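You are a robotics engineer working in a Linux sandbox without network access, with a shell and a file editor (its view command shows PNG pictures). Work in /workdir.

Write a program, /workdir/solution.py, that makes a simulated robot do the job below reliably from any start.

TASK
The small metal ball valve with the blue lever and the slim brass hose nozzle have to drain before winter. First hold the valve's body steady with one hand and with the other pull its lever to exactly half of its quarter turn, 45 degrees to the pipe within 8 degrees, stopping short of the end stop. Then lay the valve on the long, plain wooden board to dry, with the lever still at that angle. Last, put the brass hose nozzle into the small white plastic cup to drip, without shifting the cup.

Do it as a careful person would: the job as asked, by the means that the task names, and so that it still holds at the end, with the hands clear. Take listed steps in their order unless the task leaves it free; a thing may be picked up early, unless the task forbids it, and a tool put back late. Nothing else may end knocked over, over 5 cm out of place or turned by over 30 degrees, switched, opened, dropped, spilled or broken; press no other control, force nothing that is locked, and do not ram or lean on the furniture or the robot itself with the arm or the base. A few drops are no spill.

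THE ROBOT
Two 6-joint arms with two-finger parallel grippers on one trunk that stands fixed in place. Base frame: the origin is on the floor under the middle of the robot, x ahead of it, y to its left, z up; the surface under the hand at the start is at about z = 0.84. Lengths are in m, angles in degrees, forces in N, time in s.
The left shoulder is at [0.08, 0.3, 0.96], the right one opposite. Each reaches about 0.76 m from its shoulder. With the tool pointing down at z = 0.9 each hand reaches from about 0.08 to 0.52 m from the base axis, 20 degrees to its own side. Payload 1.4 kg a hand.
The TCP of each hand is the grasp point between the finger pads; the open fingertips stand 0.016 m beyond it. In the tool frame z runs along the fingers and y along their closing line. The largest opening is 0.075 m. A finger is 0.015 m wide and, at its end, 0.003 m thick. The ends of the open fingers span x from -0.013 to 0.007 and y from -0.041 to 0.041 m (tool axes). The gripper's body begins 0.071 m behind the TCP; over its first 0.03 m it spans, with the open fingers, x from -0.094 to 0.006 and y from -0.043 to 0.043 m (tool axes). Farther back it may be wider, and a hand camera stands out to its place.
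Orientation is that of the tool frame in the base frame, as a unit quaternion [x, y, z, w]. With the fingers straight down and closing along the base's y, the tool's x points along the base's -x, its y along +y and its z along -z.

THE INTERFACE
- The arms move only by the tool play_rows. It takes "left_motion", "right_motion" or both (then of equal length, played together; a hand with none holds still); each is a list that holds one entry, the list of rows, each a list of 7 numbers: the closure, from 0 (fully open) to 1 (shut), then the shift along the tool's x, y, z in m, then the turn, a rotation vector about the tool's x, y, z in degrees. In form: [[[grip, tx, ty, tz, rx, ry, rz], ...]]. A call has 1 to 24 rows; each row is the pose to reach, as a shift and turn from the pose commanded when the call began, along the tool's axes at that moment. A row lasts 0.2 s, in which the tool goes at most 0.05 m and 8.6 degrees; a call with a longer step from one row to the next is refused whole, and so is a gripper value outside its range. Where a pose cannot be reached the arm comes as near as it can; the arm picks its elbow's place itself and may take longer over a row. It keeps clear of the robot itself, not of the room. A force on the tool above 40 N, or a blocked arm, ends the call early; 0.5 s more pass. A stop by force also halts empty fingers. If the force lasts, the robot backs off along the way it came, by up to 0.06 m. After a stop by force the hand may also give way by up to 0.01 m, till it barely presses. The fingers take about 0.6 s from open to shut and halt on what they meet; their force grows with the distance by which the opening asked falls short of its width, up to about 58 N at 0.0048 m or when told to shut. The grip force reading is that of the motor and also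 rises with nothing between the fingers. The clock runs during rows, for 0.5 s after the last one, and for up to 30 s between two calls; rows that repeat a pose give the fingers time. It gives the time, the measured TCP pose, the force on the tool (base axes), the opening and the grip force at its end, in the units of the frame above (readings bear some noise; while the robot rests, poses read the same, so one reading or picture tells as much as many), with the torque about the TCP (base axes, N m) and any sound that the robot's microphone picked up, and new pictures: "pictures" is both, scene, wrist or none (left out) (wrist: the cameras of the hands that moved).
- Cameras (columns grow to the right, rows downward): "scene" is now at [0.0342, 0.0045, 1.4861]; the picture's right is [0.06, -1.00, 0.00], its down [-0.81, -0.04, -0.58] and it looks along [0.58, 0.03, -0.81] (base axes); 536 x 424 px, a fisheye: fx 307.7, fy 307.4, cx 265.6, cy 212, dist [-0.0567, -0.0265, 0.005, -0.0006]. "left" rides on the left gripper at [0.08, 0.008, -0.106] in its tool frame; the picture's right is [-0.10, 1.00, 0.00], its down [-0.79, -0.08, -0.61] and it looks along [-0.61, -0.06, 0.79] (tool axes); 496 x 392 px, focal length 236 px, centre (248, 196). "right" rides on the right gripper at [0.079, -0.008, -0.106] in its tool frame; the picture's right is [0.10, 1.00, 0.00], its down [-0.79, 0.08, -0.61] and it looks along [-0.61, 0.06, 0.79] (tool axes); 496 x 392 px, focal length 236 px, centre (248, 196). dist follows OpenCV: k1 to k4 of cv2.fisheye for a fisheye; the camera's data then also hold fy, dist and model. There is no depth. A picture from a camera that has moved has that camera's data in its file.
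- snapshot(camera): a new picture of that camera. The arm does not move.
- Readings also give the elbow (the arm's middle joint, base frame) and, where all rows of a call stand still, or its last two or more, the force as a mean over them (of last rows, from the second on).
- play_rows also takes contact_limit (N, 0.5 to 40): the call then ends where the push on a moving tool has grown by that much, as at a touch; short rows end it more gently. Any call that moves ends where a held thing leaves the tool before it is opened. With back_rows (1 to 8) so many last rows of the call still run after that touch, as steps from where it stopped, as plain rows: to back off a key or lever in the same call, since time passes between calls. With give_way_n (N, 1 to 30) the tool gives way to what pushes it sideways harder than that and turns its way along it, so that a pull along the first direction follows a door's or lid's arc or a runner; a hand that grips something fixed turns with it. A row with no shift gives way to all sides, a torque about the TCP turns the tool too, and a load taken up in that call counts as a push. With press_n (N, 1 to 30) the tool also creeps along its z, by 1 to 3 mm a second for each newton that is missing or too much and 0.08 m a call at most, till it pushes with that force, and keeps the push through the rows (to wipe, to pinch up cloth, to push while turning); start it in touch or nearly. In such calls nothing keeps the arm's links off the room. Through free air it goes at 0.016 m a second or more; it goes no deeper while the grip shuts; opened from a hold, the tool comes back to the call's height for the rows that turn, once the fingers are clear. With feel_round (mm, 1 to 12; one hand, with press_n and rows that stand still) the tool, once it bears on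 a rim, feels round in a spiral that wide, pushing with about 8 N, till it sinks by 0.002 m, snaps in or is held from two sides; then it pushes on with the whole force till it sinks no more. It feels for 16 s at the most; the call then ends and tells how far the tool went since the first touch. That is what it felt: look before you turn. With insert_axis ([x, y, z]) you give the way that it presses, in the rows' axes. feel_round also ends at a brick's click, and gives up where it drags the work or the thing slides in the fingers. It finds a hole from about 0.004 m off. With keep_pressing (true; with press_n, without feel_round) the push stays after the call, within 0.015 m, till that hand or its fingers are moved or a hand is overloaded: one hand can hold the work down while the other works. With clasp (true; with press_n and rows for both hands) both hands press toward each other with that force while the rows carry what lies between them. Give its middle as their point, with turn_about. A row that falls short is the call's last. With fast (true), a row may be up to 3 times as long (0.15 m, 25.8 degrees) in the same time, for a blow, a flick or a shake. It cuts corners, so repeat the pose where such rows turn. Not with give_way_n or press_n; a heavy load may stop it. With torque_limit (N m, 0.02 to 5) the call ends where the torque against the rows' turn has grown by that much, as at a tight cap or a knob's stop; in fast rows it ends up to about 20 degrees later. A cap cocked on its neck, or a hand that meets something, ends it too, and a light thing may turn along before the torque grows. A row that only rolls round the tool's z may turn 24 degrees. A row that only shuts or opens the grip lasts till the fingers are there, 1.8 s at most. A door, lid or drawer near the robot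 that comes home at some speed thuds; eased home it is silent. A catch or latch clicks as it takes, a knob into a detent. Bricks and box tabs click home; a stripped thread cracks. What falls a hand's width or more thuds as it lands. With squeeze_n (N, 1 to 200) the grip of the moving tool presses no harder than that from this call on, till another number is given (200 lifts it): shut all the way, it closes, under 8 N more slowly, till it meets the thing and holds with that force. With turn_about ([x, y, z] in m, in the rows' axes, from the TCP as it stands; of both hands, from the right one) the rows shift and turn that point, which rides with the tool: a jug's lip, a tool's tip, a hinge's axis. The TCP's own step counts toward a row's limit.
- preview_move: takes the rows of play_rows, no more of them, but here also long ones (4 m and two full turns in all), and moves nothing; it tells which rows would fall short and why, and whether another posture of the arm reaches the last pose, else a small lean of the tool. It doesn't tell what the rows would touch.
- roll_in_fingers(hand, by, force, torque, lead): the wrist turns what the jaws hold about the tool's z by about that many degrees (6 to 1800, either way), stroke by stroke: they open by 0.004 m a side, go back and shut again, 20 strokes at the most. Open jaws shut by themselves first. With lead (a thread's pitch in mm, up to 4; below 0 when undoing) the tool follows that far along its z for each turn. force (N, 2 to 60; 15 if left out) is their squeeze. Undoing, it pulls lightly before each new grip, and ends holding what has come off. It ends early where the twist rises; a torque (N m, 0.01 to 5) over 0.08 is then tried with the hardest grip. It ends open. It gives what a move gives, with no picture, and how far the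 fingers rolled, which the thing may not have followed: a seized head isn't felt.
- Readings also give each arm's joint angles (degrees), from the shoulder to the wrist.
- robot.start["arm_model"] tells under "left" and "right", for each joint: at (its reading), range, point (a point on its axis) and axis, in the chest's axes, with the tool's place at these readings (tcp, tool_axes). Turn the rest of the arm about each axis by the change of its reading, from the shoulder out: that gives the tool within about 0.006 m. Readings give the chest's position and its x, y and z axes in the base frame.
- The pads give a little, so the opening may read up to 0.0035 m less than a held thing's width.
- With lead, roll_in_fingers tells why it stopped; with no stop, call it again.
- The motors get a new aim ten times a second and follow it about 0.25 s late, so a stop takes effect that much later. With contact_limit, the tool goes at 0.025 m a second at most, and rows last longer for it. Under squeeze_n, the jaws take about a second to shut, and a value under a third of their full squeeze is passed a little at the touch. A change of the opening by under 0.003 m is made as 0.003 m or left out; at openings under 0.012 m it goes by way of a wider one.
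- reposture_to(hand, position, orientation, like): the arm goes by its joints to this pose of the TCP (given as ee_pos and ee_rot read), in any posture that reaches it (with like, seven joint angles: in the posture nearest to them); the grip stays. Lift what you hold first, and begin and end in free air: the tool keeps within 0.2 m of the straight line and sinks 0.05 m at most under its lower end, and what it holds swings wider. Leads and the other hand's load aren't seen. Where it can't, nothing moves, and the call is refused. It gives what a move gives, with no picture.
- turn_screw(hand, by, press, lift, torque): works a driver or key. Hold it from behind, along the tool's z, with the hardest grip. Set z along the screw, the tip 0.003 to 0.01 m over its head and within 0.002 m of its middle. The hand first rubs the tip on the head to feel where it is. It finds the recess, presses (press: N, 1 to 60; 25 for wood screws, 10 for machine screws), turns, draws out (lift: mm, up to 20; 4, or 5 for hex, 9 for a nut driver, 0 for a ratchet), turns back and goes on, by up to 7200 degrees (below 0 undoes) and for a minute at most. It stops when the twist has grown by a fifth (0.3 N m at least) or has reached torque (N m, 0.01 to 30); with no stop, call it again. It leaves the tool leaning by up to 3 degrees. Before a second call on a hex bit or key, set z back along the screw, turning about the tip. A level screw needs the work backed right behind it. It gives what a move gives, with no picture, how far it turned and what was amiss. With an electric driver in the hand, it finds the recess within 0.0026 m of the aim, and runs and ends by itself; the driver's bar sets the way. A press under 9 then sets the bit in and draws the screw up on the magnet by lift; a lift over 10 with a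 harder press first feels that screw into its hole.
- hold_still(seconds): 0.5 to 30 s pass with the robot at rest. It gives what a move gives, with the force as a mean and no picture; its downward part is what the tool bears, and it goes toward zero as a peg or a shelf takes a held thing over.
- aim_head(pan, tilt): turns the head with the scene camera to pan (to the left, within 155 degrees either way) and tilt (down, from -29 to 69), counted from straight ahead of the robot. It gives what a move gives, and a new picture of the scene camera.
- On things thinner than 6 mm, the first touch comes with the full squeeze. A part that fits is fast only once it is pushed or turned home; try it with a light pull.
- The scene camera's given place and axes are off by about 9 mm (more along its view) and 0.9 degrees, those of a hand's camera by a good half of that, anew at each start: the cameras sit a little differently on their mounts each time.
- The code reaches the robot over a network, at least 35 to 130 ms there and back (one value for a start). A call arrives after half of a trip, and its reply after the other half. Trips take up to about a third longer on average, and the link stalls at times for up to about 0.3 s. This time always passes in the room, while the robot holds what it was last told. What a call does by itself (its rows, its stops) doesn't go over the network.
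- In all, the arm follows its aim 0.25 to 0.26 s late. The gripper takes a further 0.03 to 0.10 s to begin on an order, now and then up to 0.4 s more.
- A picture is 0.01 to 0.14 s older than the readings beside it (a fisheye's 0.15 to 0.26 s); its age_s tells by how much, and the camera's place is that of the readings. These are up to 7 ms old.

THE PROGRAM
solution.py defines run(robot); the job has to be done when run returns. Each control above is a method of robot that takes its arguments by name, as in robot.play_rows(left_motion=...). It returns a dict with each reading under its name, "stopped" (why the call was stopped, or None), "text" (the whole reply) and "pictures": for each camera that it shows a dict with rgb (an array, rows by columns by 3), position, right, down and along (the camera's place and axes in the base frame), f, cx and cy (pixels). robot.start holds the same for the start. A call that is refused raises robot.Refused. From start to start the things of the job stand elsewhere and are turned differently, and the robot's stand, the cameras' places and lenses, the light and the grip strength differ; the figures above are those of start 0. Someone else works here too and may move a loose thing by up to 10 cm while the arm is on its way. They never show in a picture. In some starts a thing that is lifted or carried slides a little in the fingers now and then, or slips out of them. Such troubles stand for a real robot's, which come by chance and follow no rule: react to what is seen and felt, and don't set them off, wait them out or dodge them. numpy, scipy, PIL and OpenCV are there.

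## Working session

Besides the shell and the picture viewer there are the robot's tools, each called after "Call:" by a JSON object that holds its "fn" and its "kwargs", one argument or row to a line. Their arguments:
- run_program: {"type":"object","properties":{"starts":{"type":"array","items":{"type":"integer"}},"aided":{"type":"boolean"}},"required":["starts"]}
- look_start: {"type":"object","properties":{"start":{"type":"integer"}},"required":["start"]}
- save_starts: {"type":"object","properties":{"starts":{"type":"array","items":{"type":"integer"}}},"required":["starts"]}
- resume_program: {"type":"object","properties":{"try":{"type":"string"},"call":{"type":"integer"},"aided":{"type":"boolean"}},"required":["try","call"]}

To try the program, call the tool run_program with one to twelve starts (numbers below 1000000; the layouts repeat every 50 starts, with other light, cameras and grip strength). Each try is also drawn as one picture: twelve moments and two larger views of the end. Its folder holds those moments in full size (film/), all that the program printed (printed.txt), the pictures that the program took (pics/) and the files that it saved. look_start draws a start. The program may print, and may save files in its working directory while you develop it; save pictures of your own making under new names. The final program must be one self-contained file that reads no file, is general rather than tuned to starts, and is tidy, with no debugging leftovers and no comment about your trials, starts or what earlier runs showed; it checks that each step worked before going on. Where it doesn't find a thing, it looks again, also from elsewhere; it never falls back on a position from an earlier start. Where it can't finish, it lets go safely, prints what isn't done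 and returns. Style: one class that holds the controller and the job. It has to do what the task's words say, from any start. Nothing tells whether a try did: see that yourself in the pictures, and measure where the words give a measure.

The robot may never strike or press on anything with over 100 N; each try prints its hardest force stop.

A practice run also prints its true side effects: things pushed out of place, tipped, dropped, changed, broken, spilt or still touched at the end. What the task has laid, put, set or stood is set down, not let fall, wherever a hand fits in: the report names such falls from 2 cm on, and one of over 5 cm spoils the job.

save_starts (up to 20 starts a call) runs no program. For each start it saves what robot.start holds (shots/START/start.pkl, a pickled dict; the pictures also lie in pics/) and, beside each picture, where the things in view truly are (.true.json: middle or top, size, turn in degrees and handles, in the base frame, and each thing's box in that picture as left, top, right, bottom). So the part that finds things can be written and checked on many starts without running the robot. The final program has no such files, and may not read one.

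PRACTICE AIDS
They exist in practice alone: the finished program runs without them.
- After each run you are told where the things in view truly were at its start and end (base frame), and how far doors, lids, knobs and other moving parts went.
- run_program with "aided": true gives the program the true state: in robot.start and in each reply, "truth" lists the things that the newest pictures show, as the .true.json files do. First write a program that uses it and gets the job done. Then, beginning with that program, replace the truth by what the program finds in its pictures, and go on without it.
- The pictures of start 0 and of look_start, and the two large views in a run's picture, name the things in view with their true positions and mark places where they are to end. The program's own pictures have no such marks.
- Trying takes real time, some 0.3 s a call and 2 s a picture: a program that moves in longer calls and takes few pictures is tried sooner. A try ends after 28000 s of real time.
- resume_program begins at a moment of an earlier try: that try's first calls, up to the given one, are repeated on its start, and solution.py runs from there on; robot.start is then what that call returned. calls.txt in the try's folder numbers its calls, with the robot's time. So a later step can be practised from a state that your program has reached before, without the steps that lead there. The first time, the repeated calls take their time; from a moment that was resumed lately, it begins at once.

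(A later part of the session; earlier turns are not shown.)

View /workdir/pics/m.png

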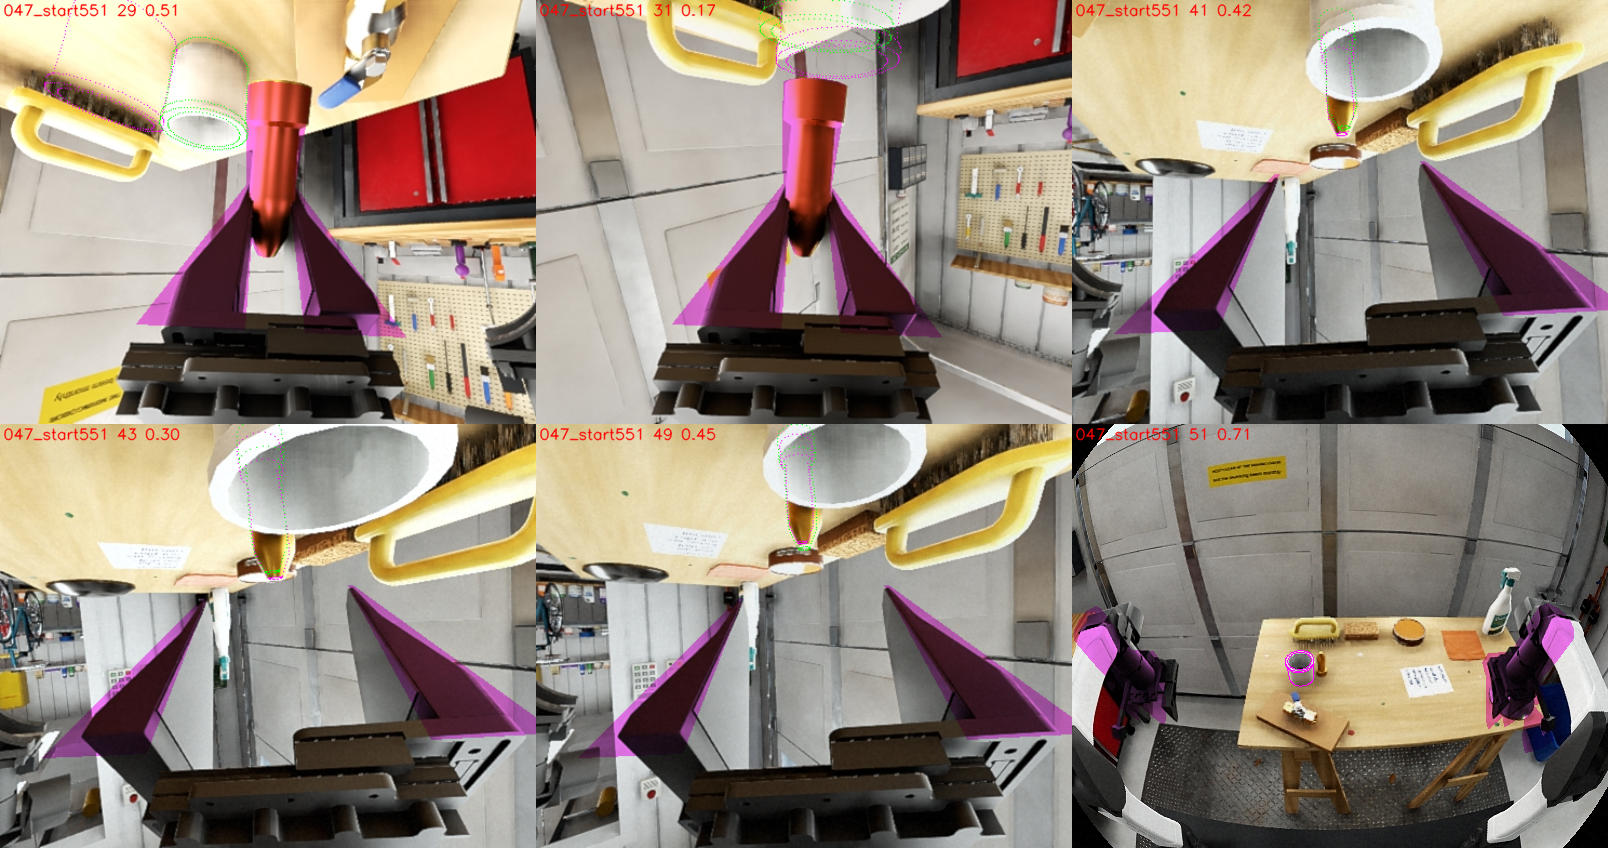

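```bash
cd /workdir && ls && wc -l src/* && cat dev/build.sh && cat src/e_job.py
```

```text
dev
pics
runs
shots
solution.py
src
start0
tab.py
truth.py
   79 src/a_head.py
   71 src/b_shapes.py
  213 src/c_vision.py
  101 src/d_arm.py
  918 src/e_job.py
 1382 total
#!/bin/bash
# dev/build.sh [debug file]
cd /workdir; cat src/a_head.py src/b_shapes.py src/c_vision.py src/d_arm.py src/e_job.py "$@" > solution.py


# ---------------------------------------------------------------- the job

LEVER_GOAL = 45
PINCH = shift(0.032, 0, 0.06) @ tool(0, -64)       # the hand on the lever, in the lever's frame
SWEEP = np.array([*turn("z", (10, -25, -63)) @ PINCH, *turn("z", (0, -LEVER_GOAL)) @ PINCH @ shift(z=-0.065)])
SURE = {"valve": 0.36, "board": 0.42, "nozzle": 0.32, "cup": 0.46}
DETOUR = 3.0                                       # cost of setting a thing down to take it anew
HOPELESS = 30.0


class Job:
    """Controller and job. A step that goes wrong raises RuntimeError and is tried again."""

    def __init__(self, robot):
        self.robot, self.reading = robot, robot.start
        self.closure = dict.fromkeys(SIDE, 0.0)
        self.mount = {hand: inv(self.pose(hand)) @ camera_pose(robot.start["pictures"][hand]) for hand in SIDE}
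        self.mount_error = dict.fromkeys(SIDE, np.zeros(3))
        self.head_error = np.zeros(3)                  # how far the head camera misplaces things
        self.last_error = np.zeros(3)                  # the newest measure of that, believed or not
        self.first_overview = self.overview = None     # the head camera's pictures of the table
        self.things = {}                               # name -> pose of what stands free
        self.load = None                               # the grasp by which a thing is held
        self.failed_grasps = []
        self.false_leads = {name: [] for name in SURE}
        self.entry_costs = {}
        self.detour = DETOUR
        self.lever = 0

    # ------------------------------------------------------------ moving

    def pose(self, hand):
        axes = Rotation.from_quat(self.reading[hand + "_ee_rot"]).as_matrix()
        return frame(self.reading[hand + "_ee_pos"], axes)

    def width(self, hand):
        return self.reading[hand + "_gripper_width"]

    def holds(self, hand):
        return self.load is not None and self.load.hand == hand

    def gap(self, hand, goal):
        """How far the hand is from a pose; 3 degrees count as a centimetre."""
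        miss = inv(self.pose(hand)) @ goal
        return max(norm(miss[:3, 3]), norm(rotation_vector(miss)) / 300)

    def note(self, reading):
        self.reading = reading
        if self.load and self.width(self.load.hand) < self.load.width - 0.005:
            raise RuntimeError(f"the {self.load.name} slipped")
        if reading["stopped"]:
            raise RuntimeError(f"a move was stopped: {reading['stopped']}")

    def play(self, hand, path, **options):
        """Plays one row for each pose. Rows count from the measured pose, which makes up for the sag."""
        origin = self.pose(hand)
        for first in range(0, len(path), 24):
            steps = inv(origin) @ path[first:first + 24]
            rows = [[self.closure[hand], *step[:3, 3].tolist(), *rotation_vector(step).tolist()] for step in steps]
            self.note(self.robot.play_rows(**{hand + "_motion": [rows]}, **options))
            origin = origin @ steps[-1]
            if "out of reach" in self.reading["text"] or self.gap(hand, origin) > 0.04:
                return

    def reposture(self, hand, goal):
        """Goes to a near pose by the joints, into the posture that the plans reckon with."""
        azimuth, lift, elbow, nod, swing, roll = joints_for(hand, goal)[0].tolist()
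        side = SIDE[hand]
        self.note(self.robot.reposture_to(hand=hand, position=goal[:3, 3].tolist(),
                                          orientation=Rotation.from_matrix(goal[:3, :3]).as_quat().tolist(),
                                          like=[-side * azimuth, lift, 0, elbow, nod, 90 + side * swing, -side * roll]))

    def glide(self, hand, goal, step=0.015):
        """Moves in a straight line, more slowly where the joints have far to go."""
        start = self.pose(hand)
        change = inv(start) @ goal
        place, rotation = change[:3, 3], rotation_vector(change)
        swing = np.ptp(joints_for(hand, np.array([start, goal]))[0][:, :3], axis=0).max()
        count = int(max(norm(place) / step, norm(rotation) / 5, swing / 3)) + 1
        self.play(hand, np.array([start @ from_vectors(place * k, rotation * k)
                                  for k in np.arange(1, count + 1) / count]))

    def settle(self, hand, goal, within=0.002):
        """Glides to a pose and works off what the joints' friction leaves over, asking less as it goes on.

        It gives up where something is in the way.
        """
        push = np.zeros(3)
        for leniency in (1, 1, 1, 1.3, 1.7, 2, 2.5, 3):
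            miss = inv(self.pose(hand)) @ goal
            square = norm(rotation_vector(miss)) < 2.5 * leniency
            if square and norm(miss[:3, 3]) < within * leniency:
                return
            self.glide(hand, self.pose(hand) @ frame(miss[:3, 3]) if square else goal)
            push += (goal - self.pose(hand))[:3, 3]
            if norm(push) > 0.045 or self.reading[hand + "_wrist_force"] @ push < -25 * norm(push):
                return

    def route(self, hand, goal):
        """Poses on the way to a goal, by the joints, over the lowest arch that keeps clear of everything."""
        start, routes = self.pose(hand), []
        for rise in (0, 0.03, 0.06, 0.1, 0.14):
            top = min(start[2, 3], goal[2, 3]) + rise
            corners = [eased(hand, shift(z=top - end[2, 3]) @ end) for end in (start, goal) if top > end[2, 3] + 0.01]
            angles = joints_for(hand, np.array([start, *corners, goal]))[0]
            path = poses_for(hand, np.vstack([np.linspace(a, b, 80) for a, b in zip(angles, angles[1:])]))
            gone = norm(path[::4, :3, 3] - start[:3, 3], axis=1)
            left = norm(path[::4, :3, 3] - goal[:3, 3], axis=1)
            gaps = self.clearance(hand, path[::4], self.width(hand))
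            wanted = np.minimum(gaps[0] + gone / 2, gaps[-1] + left / 2).clip(None, 0.035)
            routes.append(((wanted - gaps).max() + rise / 20, path))
        path = min(routes, key=lambda route: route[0])[1]
        steps = inv(path[:-1]) @ path[1:]
        turns = np.degrees(Rotation.from_matrix(steps[:, :3, :3]).magnitude())
        pace = 0.022 if self.holds(hand) else 0.032
        rows = np.r_[0, np.cumsum(np.maximum(norm(steps[:, :3, 3], axis=1) / pace, turns / 5.5))]
        shares = np.linspace(0, 1, int(rows[-1] * 1.1) + 4)[1:]
        shares -= np.sin(2 * np.pi * shares) / 25
        return path[np.interp(shares * rows[-1], rows, np.arange(len(path))).round().astype(int)]

    def travel(self, hand, goal):
        """Goes to a pose; where the arm cannot follow the route, it takes a new posture and goes on."""
        for _ in range(3):
            self.play(hand, self.route(hand, goal))
            if self.gap(hand, goal) > 0.03:
                self.reposture(hand, eased(hand, shift(z=0.01) @ self.pose(hand)))
            if self.gap(hand, goal) < 0.03:
                return
        raise RuntimeError(f"the {hand} arm does not get where it should")

    def grip(self, hand, opening, **options):
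        self.closure[hand] = float(np.clip(1 - opening / WIDEST, 0, 1))
        with suppress(RuntimeError):  # the next move tells if anything is amiss
            self.play(hand, np.array([self.pose(hand)] * 4), **options)

    def park(self, hand):
        """Takes the hand out of the head camera's view; a load stays above the place it came from."""
        home = shift(0.33, 0.36 * SIDE[hand], 1.03) @ tool(0, 10)
        if self.holds(hand):
            home = eased(hand, shift(z=0.08) @ self.load.origin)
        if self.gap(hand, home) > 0.03:
            self.travel(hand, home)

    def lower(self, goal):
        """Lowers the load until something bears it. Returns whether that is about at the hand's goal.

        The joints' friction also halts the hand, so the higher it halts, the longer it is pushed on.
        """
        hand, lag = self.load.hand, 0.0
        height = self.pose(hand)[2, 3] - goal[2, 3]
        while lag < np.clip(0.0095 + 1.5 * height, 0.002, 0.02) and height > -0.035:
            step = np.clip(height / 2, 0.005, 0.012)
            aside = (goal - self.pose(hand))[:2, 3] * (height > 0.008 and not lag)  # no steering once it may touch
            self.glide(hand, shift(*aside, -step) @ self.pose(hand), step=0.004)
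            sunk = height - (self.pose(hand)[2, 3] - goal[2, 3])
            height, lag = height - sunk, lag + step - sunk if sunk < 0.6 * step else 0.0
        self.glide(hand, shift(z=0.7 * lag) @ self.pose(hand))  # takes the push off again
        return -0.035 < height < 0.018

    # ------------------------------------------------------------ seeing

    def model(self, name):
        return shape(name, self.lever if name == "valve" else 0)

    def middle(self, name, pose):
        return apply(pose, self.model(name)["middle"])

    def look(self, camera, subject=None):
        """A new picture, with the hands blanked out, and their load unless it is the subject."""
        picture = prepare(self.robot.snapshot(camera=camera)["pictures"][camera])
        if camera in SIDE:
            picture["tool"] = picture["pose"] @ inv(self.mount[camera])
            picture["pose"] = picture["tool"] @ frame(self.mount_error[camera]) @ self.mount[camera]
            front = np.array([[7, 0, 15], [7, 2, 15], [7, 0, -70], [7, 30, -70]]) / 1000
            front[:, 1] += self.width(camera) / 2
            covers = [apply(picture["tool"], front * [1, side, 1]) for side in (-1, 1)]
        else:
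            picture["pose"][:3, 3] -= self.head_error
            covers = [apply(self.pose(hand), part) for hand in SIDE for part in hand_parts(self.width(hand))]
        if self.load and self.load.name != subject:
            covers.append(apply(self.pose(self.load.hand) @ self.load.hold, self.model(self.load.name)["corners"]))
        for cover in covers:
            pixels = project(picture, apply(inv(picture["pose"]), cover)).round().astype(np.int32)
            cv2.fillConvexPoly(picture["free"], cv2.convexHull(pixels), 0)
        return picture

    def calibrate(self):
        """Finds each hand camera's true place from where it sees the fingertips, in two pictures that agree."""
        for hand, side in SIDE.items():
            offsets, self.closure[hand] = [], 0.0
            for y, heading, tilt in ((0.22, 20, 10), (0.17, 25, 12), (0.25, 0, 15), (0.12, 30, 15), (0.2, 0, 35)):
                self.travel(hand, shift(0.4, y * side, 1.01) @ tool(-heading * side, tilt))
                offset = camera_offset(self.look(hand), self.mount[hand])
                if offset is None:
                    continue
                offsets.append(offset)
                agreeing = [other for other in offsets if norm(other - offset) < 0.0015]
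                self.mount_error[hand] = np.median(agreeing if len(agreeing) > 1 else offsets, axis=0)
                if len(agreeing) > 1:
                    break
            self.park(hand)

    def support(self, name, x, y):
        """Height of what bears a thing at this place."""
        if name not in ("valve", "nozzle") or "board" not in self.things:
            return TABLE + 0 * x
        inside = distance_to("board", self.things["board"], shift(x, y, TABLE + 0.01)[..., :3, 3]) < 0
        return np.where(inside, BOARD_TOP, TABLE)

    def rests(self, name, upset=False):
        """The ways in which a thing may rest at the origin: upright, or upset."""
        if upset:
            return [turn("z", yaw) @ way for way in fallen(name, self.lever) for yaw in range(0, 360, 15)]
        return list(turn("z", {"valve": range(0, 360, 15), "board": range(0, 180, 6)}.get(name, [0])))

    def grounded(self, name, seen):
        """The pose at rest that comes nearest to one that was seen."""
        way = max([np.eye(4), *fallen(name, self.lever)], key=lambda way: way[2, :3] @ seen[2, :3])
        axis = 2 if name == "nozzle" and way[2, 2] < 0.5 else 0
        pose = turn("z", bearing(seen[:3, axis])) @ way
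        place = self.middle(name, seen)
        return shift(*(place - self.middle(name, pose))[:2], self.support(name, *place[:2])) @ pose

    def overviews(self):
        """Pictures of the table from the head, aimed straight ahead and then elsewhere."""
        for hand in SIDE:
            self.park(hand)
        self.note(self.robot.aim_head(pan=0, tilt=42))
        self.overview = self.look("scene")
        self.first_overview = self.first_overview or self.overview
        yield self.overview
        for side in SIDE.values():
            self.note(self.robot.aim_head(pan=14 * side, tilt=36 - 6 * side))
            yield self.look("scene")

    def spot(self, picture, name):
        """Best match and pose of a thing anywhere in a picture of the head's."""
        model, leads, known = self.model(name), self.false_leads[name], self.things.get(name)
        score, pose = search_table(discounted(picture, name, leads), model, self.rests(name), self.support)
        rival, other = 0.0, None
        if name in ("board", "cup"):
            if known is not None:  # they do not get far
                rival, other = search(picture, model, known @ turn("z", range(-30, 31, 6)), 0.1, FLAT)
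                rival *= 1.3
        elif picture is self.overview and score < 1.3 * SURE[name]:  # what is upset shows as a change
            altered = discounted(only_changes(picture, self.first_overview), name, leads)
            rival, other = search_table(altered, model, self.rests(name, upset=True), self.support)
            rival *= 0.9
        return (rival, other) if rival > score else (score, pose)

    def inspect(self, name, former):
        """Whether a hand's camera finds a thing: where the head saw it, where it was, or behind the cup."""
        spotted = self.things[name]
        places = [self.middle(name, pose) for pose in (spotted, former) if pose is not None]
        if name in ("valve", "nozzle") and "cup" in self.things:
            places.append(self.things["cup"][:3, 3] * [1.1, 1.1, 1] + [0, 0, 0.015])
        places = [place for k, place in enumerate(places) if all(norm(place - other) > 0.04 for other in places[:k])]
        best = 0.35
        for views in zip(*(self.choose_views(name, place) for place in places)):
            for place, (hand, pose) in zip(places, views):
                self.closure[hand] = 0.0
                self.travel(hand, pose)
                score, seen = self.seek(self.look(hand), name, place, 0.065)
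                self.park(hand)
                if score > best:
                    best, found = score, self.grounded(name, seen)
                    same = min(found[2, 2], spotted[2, 2]) > 0.9 and norm((found - spotted)[:3, 3]) < 0.025
< truncated lines 289-635 >
...) + 0.3 * np.sin(np.radians(yaw)) ** 2
            self.things["valve"] = rests[cost.argmin()]
            self.entry_costs.clear()
            later = min(self.choose_grasp("nozzle", self.things["nozzle"]).cost, 10)
            options.append((cost.min() + later + 6 * abs(along), self.things.pop("valve")))
        return min(options, key=lambda option: option[0])[1]

    # ------------------------------------------------------------ taking and setting down

    def check_hold(self):
        """Measures how the load sits in the fingers, in which it may have sagged or slid."""
        load = self.load
        if load.name == "valve" and load.rest[2, 2] < 0.99:  # lying on its side, it is hidden by a finger
            return
        picture = self.look(load.hand, load.name)
        pivots = range(-8, 33, 8) if load.name == "valve" else range(-16, 17, 8)
        guesses = picture["tool"] @ turn("y", pivots) @ load.hold
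        seen = self.sight(picture, load.name, guesses, 0.008, (0.003, 0.003, 0.005, 4, 4, 4), least=0.15)
        load.hold = inv(picture["tool"]) @ seen

    def put(self, rests):
        """The hand's poses that bring the load to rest; a valve that has sagged much stays askew."""
        load = self.load
        hands = shift(z=load.level) @ rests @ inv(load.hold)
        if load.name != "valve":
            return hands
        askew, corners = steepened(hands, 54), apply(load.hold, self.model("valve")["corners"])
        return shift(z=apply(hands, corners)[..., 2].min(-1) - apply(askew, corners)[..., 2].min(-1)) @ askew

    def nudge(self, path):
        """Turns the valve on the table by pushing one of its ends with the shut fingers."""
        self.closure["right"] = 1.0
        self.travel("right", shift(z=0.06) @ self.things["valve"] @ path[0])
        valve = self.sight(self.look("right"), "valve", self.things["valve"], 0.03)
        self.settle("right", valve @ path[0], 0.004)
        valve = self.sight(self.look("right"), "valve", valve, least=0.18)  # the fingers hide much of it
        self.settle("right", valve @ path[0], 0.003)
        self.glide("right", valve @ path[1], step=0.004)
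        self.glide("right", shift(z=0.01) @ valve @ path[0])
        self.glide("right", shift(z=0.06) @ self.pose("right"))

    def take(self, grasp, seen):
        """Closes in on a thing by sight, grips it and lifts it."""
        name, hand = grasp.name, grasp.hand
        self.failed_grasps.append((hand, self.things[name] @ grasp.pose))
        self.closure[hand] = 1 - grasp.opening / WIDEST
        self.travel(hand, standoff(seen @ grasp.pose, 0.05))
        for back, reach, spread in ((0.025, 0.025, LOOSE), (0, 0.02, NEAR), (0, 0.012, NEAR)):
            seen = self.sight(self.look(hand), name, seen, reach, spread, least=0.31)
            self.relocate(name, seen)
            self.settle(hand, seen @ grasp.pose @ shift(z=-back), 0.003)
        if self.gap(hand, seen @ grasp.pose) > 0.025 or norm((self.pose(hand) - seen @ grasp.pose)[:3, 3]) > 0.01:
            raise RuntimeError(f"the hand does not get to the {name}")
        if name == "nozzle" and seen[2, 2] < 0.5:  # the fingertips have to get below its middle
            self.glide(hand, shift(z=-0.006) @ self.pose(hand))
        for squeeze in (6, 200):  # gently at first, so that nothing is flicked away
            self.grip(hand, 0, squeeze_n=squeeze)
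        if not 0.011 < self.width(hand) < 0.031:
            raise RuntimeError(f"the fingers missed the {name}")
        self.failed_grasps.clear()
        self.load = grasp
        grasp.origin, grasp.width, grasp.loose, grasp.skew = self.pose(hand), self.width(hand), False, np.eye(4)
        grasp.level = self.middle(name, seen)[2] - self.middle(name, self.things.pop(name))[2]
        self.glide(hand, shift(z=0.05) @ self.pose(hand), step=0.008)
        self.check_hold()
        if name == "nozzle" and grasp.direct:
            grasp.direct = self.choose_entry(hand, grasp.hold)[0] < self.detour

    def approach(self, name):
        """Brings a hand near a thing, choosing anew by what it sees there. Returns the grasp and the sight."""
        seen = self.things[name]
        grasp = self.choose_grasp(name, seen)
        for _ in range(3):
            if grasp.cost > HOPELESS:
                break
            hand, goal, self.closure[grasp.hand] = grasp.hand, self.things[name] @ grasp.pose, 0.0
            self.failed_grasps.append((hand, goal))
            self.travel(hand, eased(hand, standoff(goal, 0.085)))
            seen = self.find(hand, name)
            self.failed_grasps.pop()
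            self.relocate(name, seen)
            grasp = self.choose_grasp(name, self.things[name], **{hand: seen})
            if grasp.hand != hand:
                self.park(hand)
                seen = self.things[name]
            elif norm(rotation_vector(inv(goal) @ self.things[name] @ grasp.pose)) < 30:
                break
        return grasp, seen

    def pick(self, name):
        """Takes a thing up, or only turns it where that makes for a much better grasp."""
        grasp, seen = self.approach(name)
        if name == "valve" and grasp.cost > DETOUR + 1.5 and self.things[name][2, 2] > 0.5:
            cost, path = self.choose_nudge()
            if cost < grasp.cost:
                return self.nudge(path)
        if grasp.cost > HOPELESS:
            raise RuntimeError(f"the {name} is out of reach")
        self.take(grasp, seen)

    def fetch(self, name):
        """Gets a thing into a grasp that suits the job, setting it down on the way if need be."""
        self.detour = DETOUR
        for _ in range(5):
            if not self.load:
                self.pick(name)
            if self.load and self.load.direct:
                return
            if self.load:
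                self.detour += DETOUR
                spot = self.choose_spot()
                self.carry(spot)
                self.set_down(spot)
            self.survey(name)
        raise RuntimeError(f"no good grasp of the {name} was found")

    def carry(self, rest):
        """Brings the load a little above a pose."""
        self.travel(self.load.hand, shift(z=0.045) @ self.put(rest))
        self.check_hold()
        self.settle(self.load.hand, shift(z=0.03) @ self.put(rest), 0.006)

    def set_down(self, rest):
        load = self.load
        if not self.lower(self.put(rest)):
            raise RuntimeError(f"the {load.name} does not come to rest")
        self.things[load.name] = self.pose(load.hand) @ load.hold
        self.let_go(load.hand, 0.024)

    def let_go(self, hand, wider, back=0.05):
        """Opens the fingers, at first just enough for a load to settle between them, and withdraws."""
        width = self.width(hand)
        if self.holds(hand):
            self.load = None
            self.grip(hand, width + 0.005)
        self.grip(hand, width + wider)
        force = np.array(self.reading[hand + "_wrist_force"])
        if norm(force) > 12:  # gives way first, so as not to drag along what it bears on
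            self.glide(hand, frame(force / 1000) @ self.pose(hand))
        self.glide(hand, eased(hand, shift(z=0.03) @ self.pose(hand) @ shift(z=-back)), step=0.01)

    def recover(self, keep):
        """After a mishap: frees the hands, except (with keep) one that still holds its load well."""
        self.reading, load = self.robot.hold_still(seconds=0.5), self.load
        if load:
            width, load.width = load.width, self.width(load.hand)
            if load.width < 0.005:
                self.things[load.name], self.load = self.grounded(load.name, self.pose(load.hand) @ load.hold), None
        for hand in SIDE:
            if not self.holds(hand):
                if self.pose(hand)[2, 3] < 1.0 or self.width(hand) < 0.03:
                    self.let_go(hand, max(0, 0.04 - self.width(hand)))
                self.park(hand)
        if not self.load:
            return
        hand, pose = load.hand, self.pose(load.hand)
        load.loose |= load.width < width - 0.003  # it hangs by a thinner part
        if not load.loose:
            self.settle(hand, eased(hand, shift(z=max(0.03, 1 - pose[2, 3])) @ pose), 0.008)
        if load.loose or not keep:
            if self.pose(hand)[2, 3] > load.origin[2, 3] + 0.06:
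                self.travel(hand, shift(z=0.05) @ load.origin)
            self.lower(frame([*self.pose(hand)[:2, 3], load.origin[2, 3] + 0.015 * load.loose]))
            self.things[load.name] = self.grounded(load.name, self.pose(hand) @ load.hold)
            self.let_go(hand, 0.024)

    # ------------------------------------------------------------ the lever

    def read_lever(self, valve):
        """Measures the lever from two sides. Returns the valve's pose."""
        hold, angles = self.load.hold, []
        guesses = shift(z=(-0.024, 0, 0.024))[:, None] @ valve @ inv(hold) @ turn("y", (-8, 0, 10, 20)) @ hold
        for side in (25, 0):
            self.settle("left", valve @ turn("z", -side) @ PINCH @ shift(z=-0.06), 0.008)
            picture = self.look("left", "valve")
            pose = inv(picture["pose"]) @ self.sight(picture, "valve", guesses, 0.03, least=0.3)
            score, angle, pose = fit_lever(picture, pose)
            if score < 0.45:
                raise RuntimeError("the lever does not show clearly")
            guesses = valve = picture["pose"] @ pose
            angles.append(angle)
            self.lever = round(np.mean(angles))
        return valve

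    def present_valve(self):
        """Holds the valve where the left hand can swing the lever, allowing for how it is seen to sit."""
        hold, self.closure["left"] = self.load.hold, 1 - 0.04 / WIDEST
        for bearable in (0.7, 1.5, 3):
            planned = self.choose_posture(hold)
            self.travel("right", planned @ inv(hold))
            self.settle("right", planned @ inv(hold), 0.006)
            self.travel("left", planned @ turn("z", -25) @ PINCH @ shift(z=-0.1))
            valve = self.read_lever(planned)
            if self.burden("left", (valve @ SWEEP)[None], 0.04)[0] < bearable:
                return valve
            hold = inv(self.pose("right")) @ valve
            self.glide("left", eased("left", self.pose("left") @ shift(z=-0.08)))
        raise RuntimeError("the left hand cannot follow the lever")

    def pull_lever(self, valve, lift, slack):
        """Pinches the lever, swings it about the stem to the goal, and lets go of it."""
        pinch = turn("z", -self.lever) @ shift(z=lift) @ PINCH
        self.settle("left", valve @ pinch @ shift(z=-0.055), 0.006)
        for back in (0.025, 0):
            self.settle("left", valve @ pinch @ shift(z=-back))
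            valve = self.sight(self.look("left", "valve"), "valve", valve)
        self.settle("left", valve @ pinch)
        self.grip("left", 0)
        if 0.011 < self.width("left") < 0.017:
            way = LEVER_GOAL - self.lever
            end = way + slack * np.sign(way)
            angles = np.r_[np.linspace(0, end, int(abs(end) / 3) + 2)[1:], end, np.linspace(end, way, 3)]
            self.play("left", valve @ turn("z", -angles) @ inv(valve) @ self.pose("left"))
            self.lever = LEVER_GOAL
        self.grip("left", 0.034)
        self.glide("left", self.pose("left") @ shift(z=-0.055))
        return valve

    def set_lever(self):
        valve, slack = self.present_valve(), 3
        if self.lever <= 4:  # it rests against its stop
            self.lever = 0
        for lift in (0, -0.003, 0.003, -0.005, 0.005):
            wanted = LEVER_GOAL - self.lever
            if abs(wanted) <= 3:
                break
            valve = self.read_lever(self.pull_lever(valve, lift, slack))
            if abs(LEVER_GOAL - self.lever - wanted) > 1 or abs(wanted) < 10:
                slack = np.clip(slack + (LEVER_GOAL - self.lever) * np.sign(wanted), 1, slack + 4)
        if abs(self.lever - LEVER_GOAL) > 4:
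            raise RuntimeError("the lever does not come to its angle")
        self.glide("left", self.pose("left") @ shift(z=-0.04))
        self.park("left")

    # ------------------------------------------------------------ the steps

    def lay_valve(self):
        rest = self.choose_rest()
        self.carry(rest)
        self.set_down(rest)
        self.survey("board", "valve")
        ends = apply(self.things["valve"], block((-0.03, 0.03), (0,), (0.017,))) * [1, 1, 0] + [0, 0, TABLE]
        if any(self.support("valve", *ends[:, :2].T) < BOARD_TOP):
            raise RuntimeError("the valve is not on the board")

    def drain_valve(self):
        self.survey("board", "valve", "nozzle", "cup")
        self.fetch("valve")
        self.set_lever()
        self.lay_valve()

    def stand_nozzle(self):
        hand, cup = self.load.hand, self.find_cup()
        self.check_hold()
        _, above, inside = self.choose_entry(hand, self.load.skew @ self.load.hold)
        self.settle(hand, cup @ frame([0, 0, 0.012] - above[:3, 2] * [0.055, 0.055, 0]) @ above, 0.008)
        trust, seen = self.sight_cup(cup, 0.015)
        cup = cup + trust * (seen - cup)
        self.settle(hand, shift(z=0.005) @ cup @ above, 0.004)
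        self.confirm_cup()
        halfway = shift(z=0.04) @ cup @ inside
        self.settle(hand, halfway, 0.004)
        if norm((self.pose(hand) - halfway)[:3, 3]) > 0.014 or not self.lower(shift(z=0.003) @ cup @ inside):
            raise RuntimeError("the nozzle does not go into the cup")
        self.things["nozzle"] = self.pose(hand) @ self.load.hold
        self.let_go(hand, 0.009, back=0)

    def drain_nozzle(self):
        if not self.load and self.nozzle_in_cup():
            return
        self.survey("nozzle", "cup")
        self.fetch("nozzle")
        self.stand_nozzle()
        if not self.nozzle_in_cup():
            raise RuntimeError("the nozzle is not in the cup")

    def attempt(self, step):
        """Tries a step until it works. Returns what went wrong if it never does."""
        for number in range(8):
            try:
                return step()
            except (RuntimeError, self.robot.Refused) as error:
                trouble = error
            for _ in range(3):
                with suppress(RuntimeError, self.robot.Refused):
                    self.recover(keep=number % 2 == 0)
                    break
        return trouble

    def run(self):
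        steps = {"checking the cameras": self.calibrate,
                 "setting the lever and laying the valve on the board": self.drain_valve,
                 "putting the nozzle into the cup": self.drain_nozzle}
        for number, step in enumerate(steps.values()):
            trouble = self.attempt(step)
            if trouble:
                print(f"Not done: {'; '.join(list(steps)[number:])} ({trouble}).")
                return
        print("Done.")


def run(robot):
    Job(robot).run()
```

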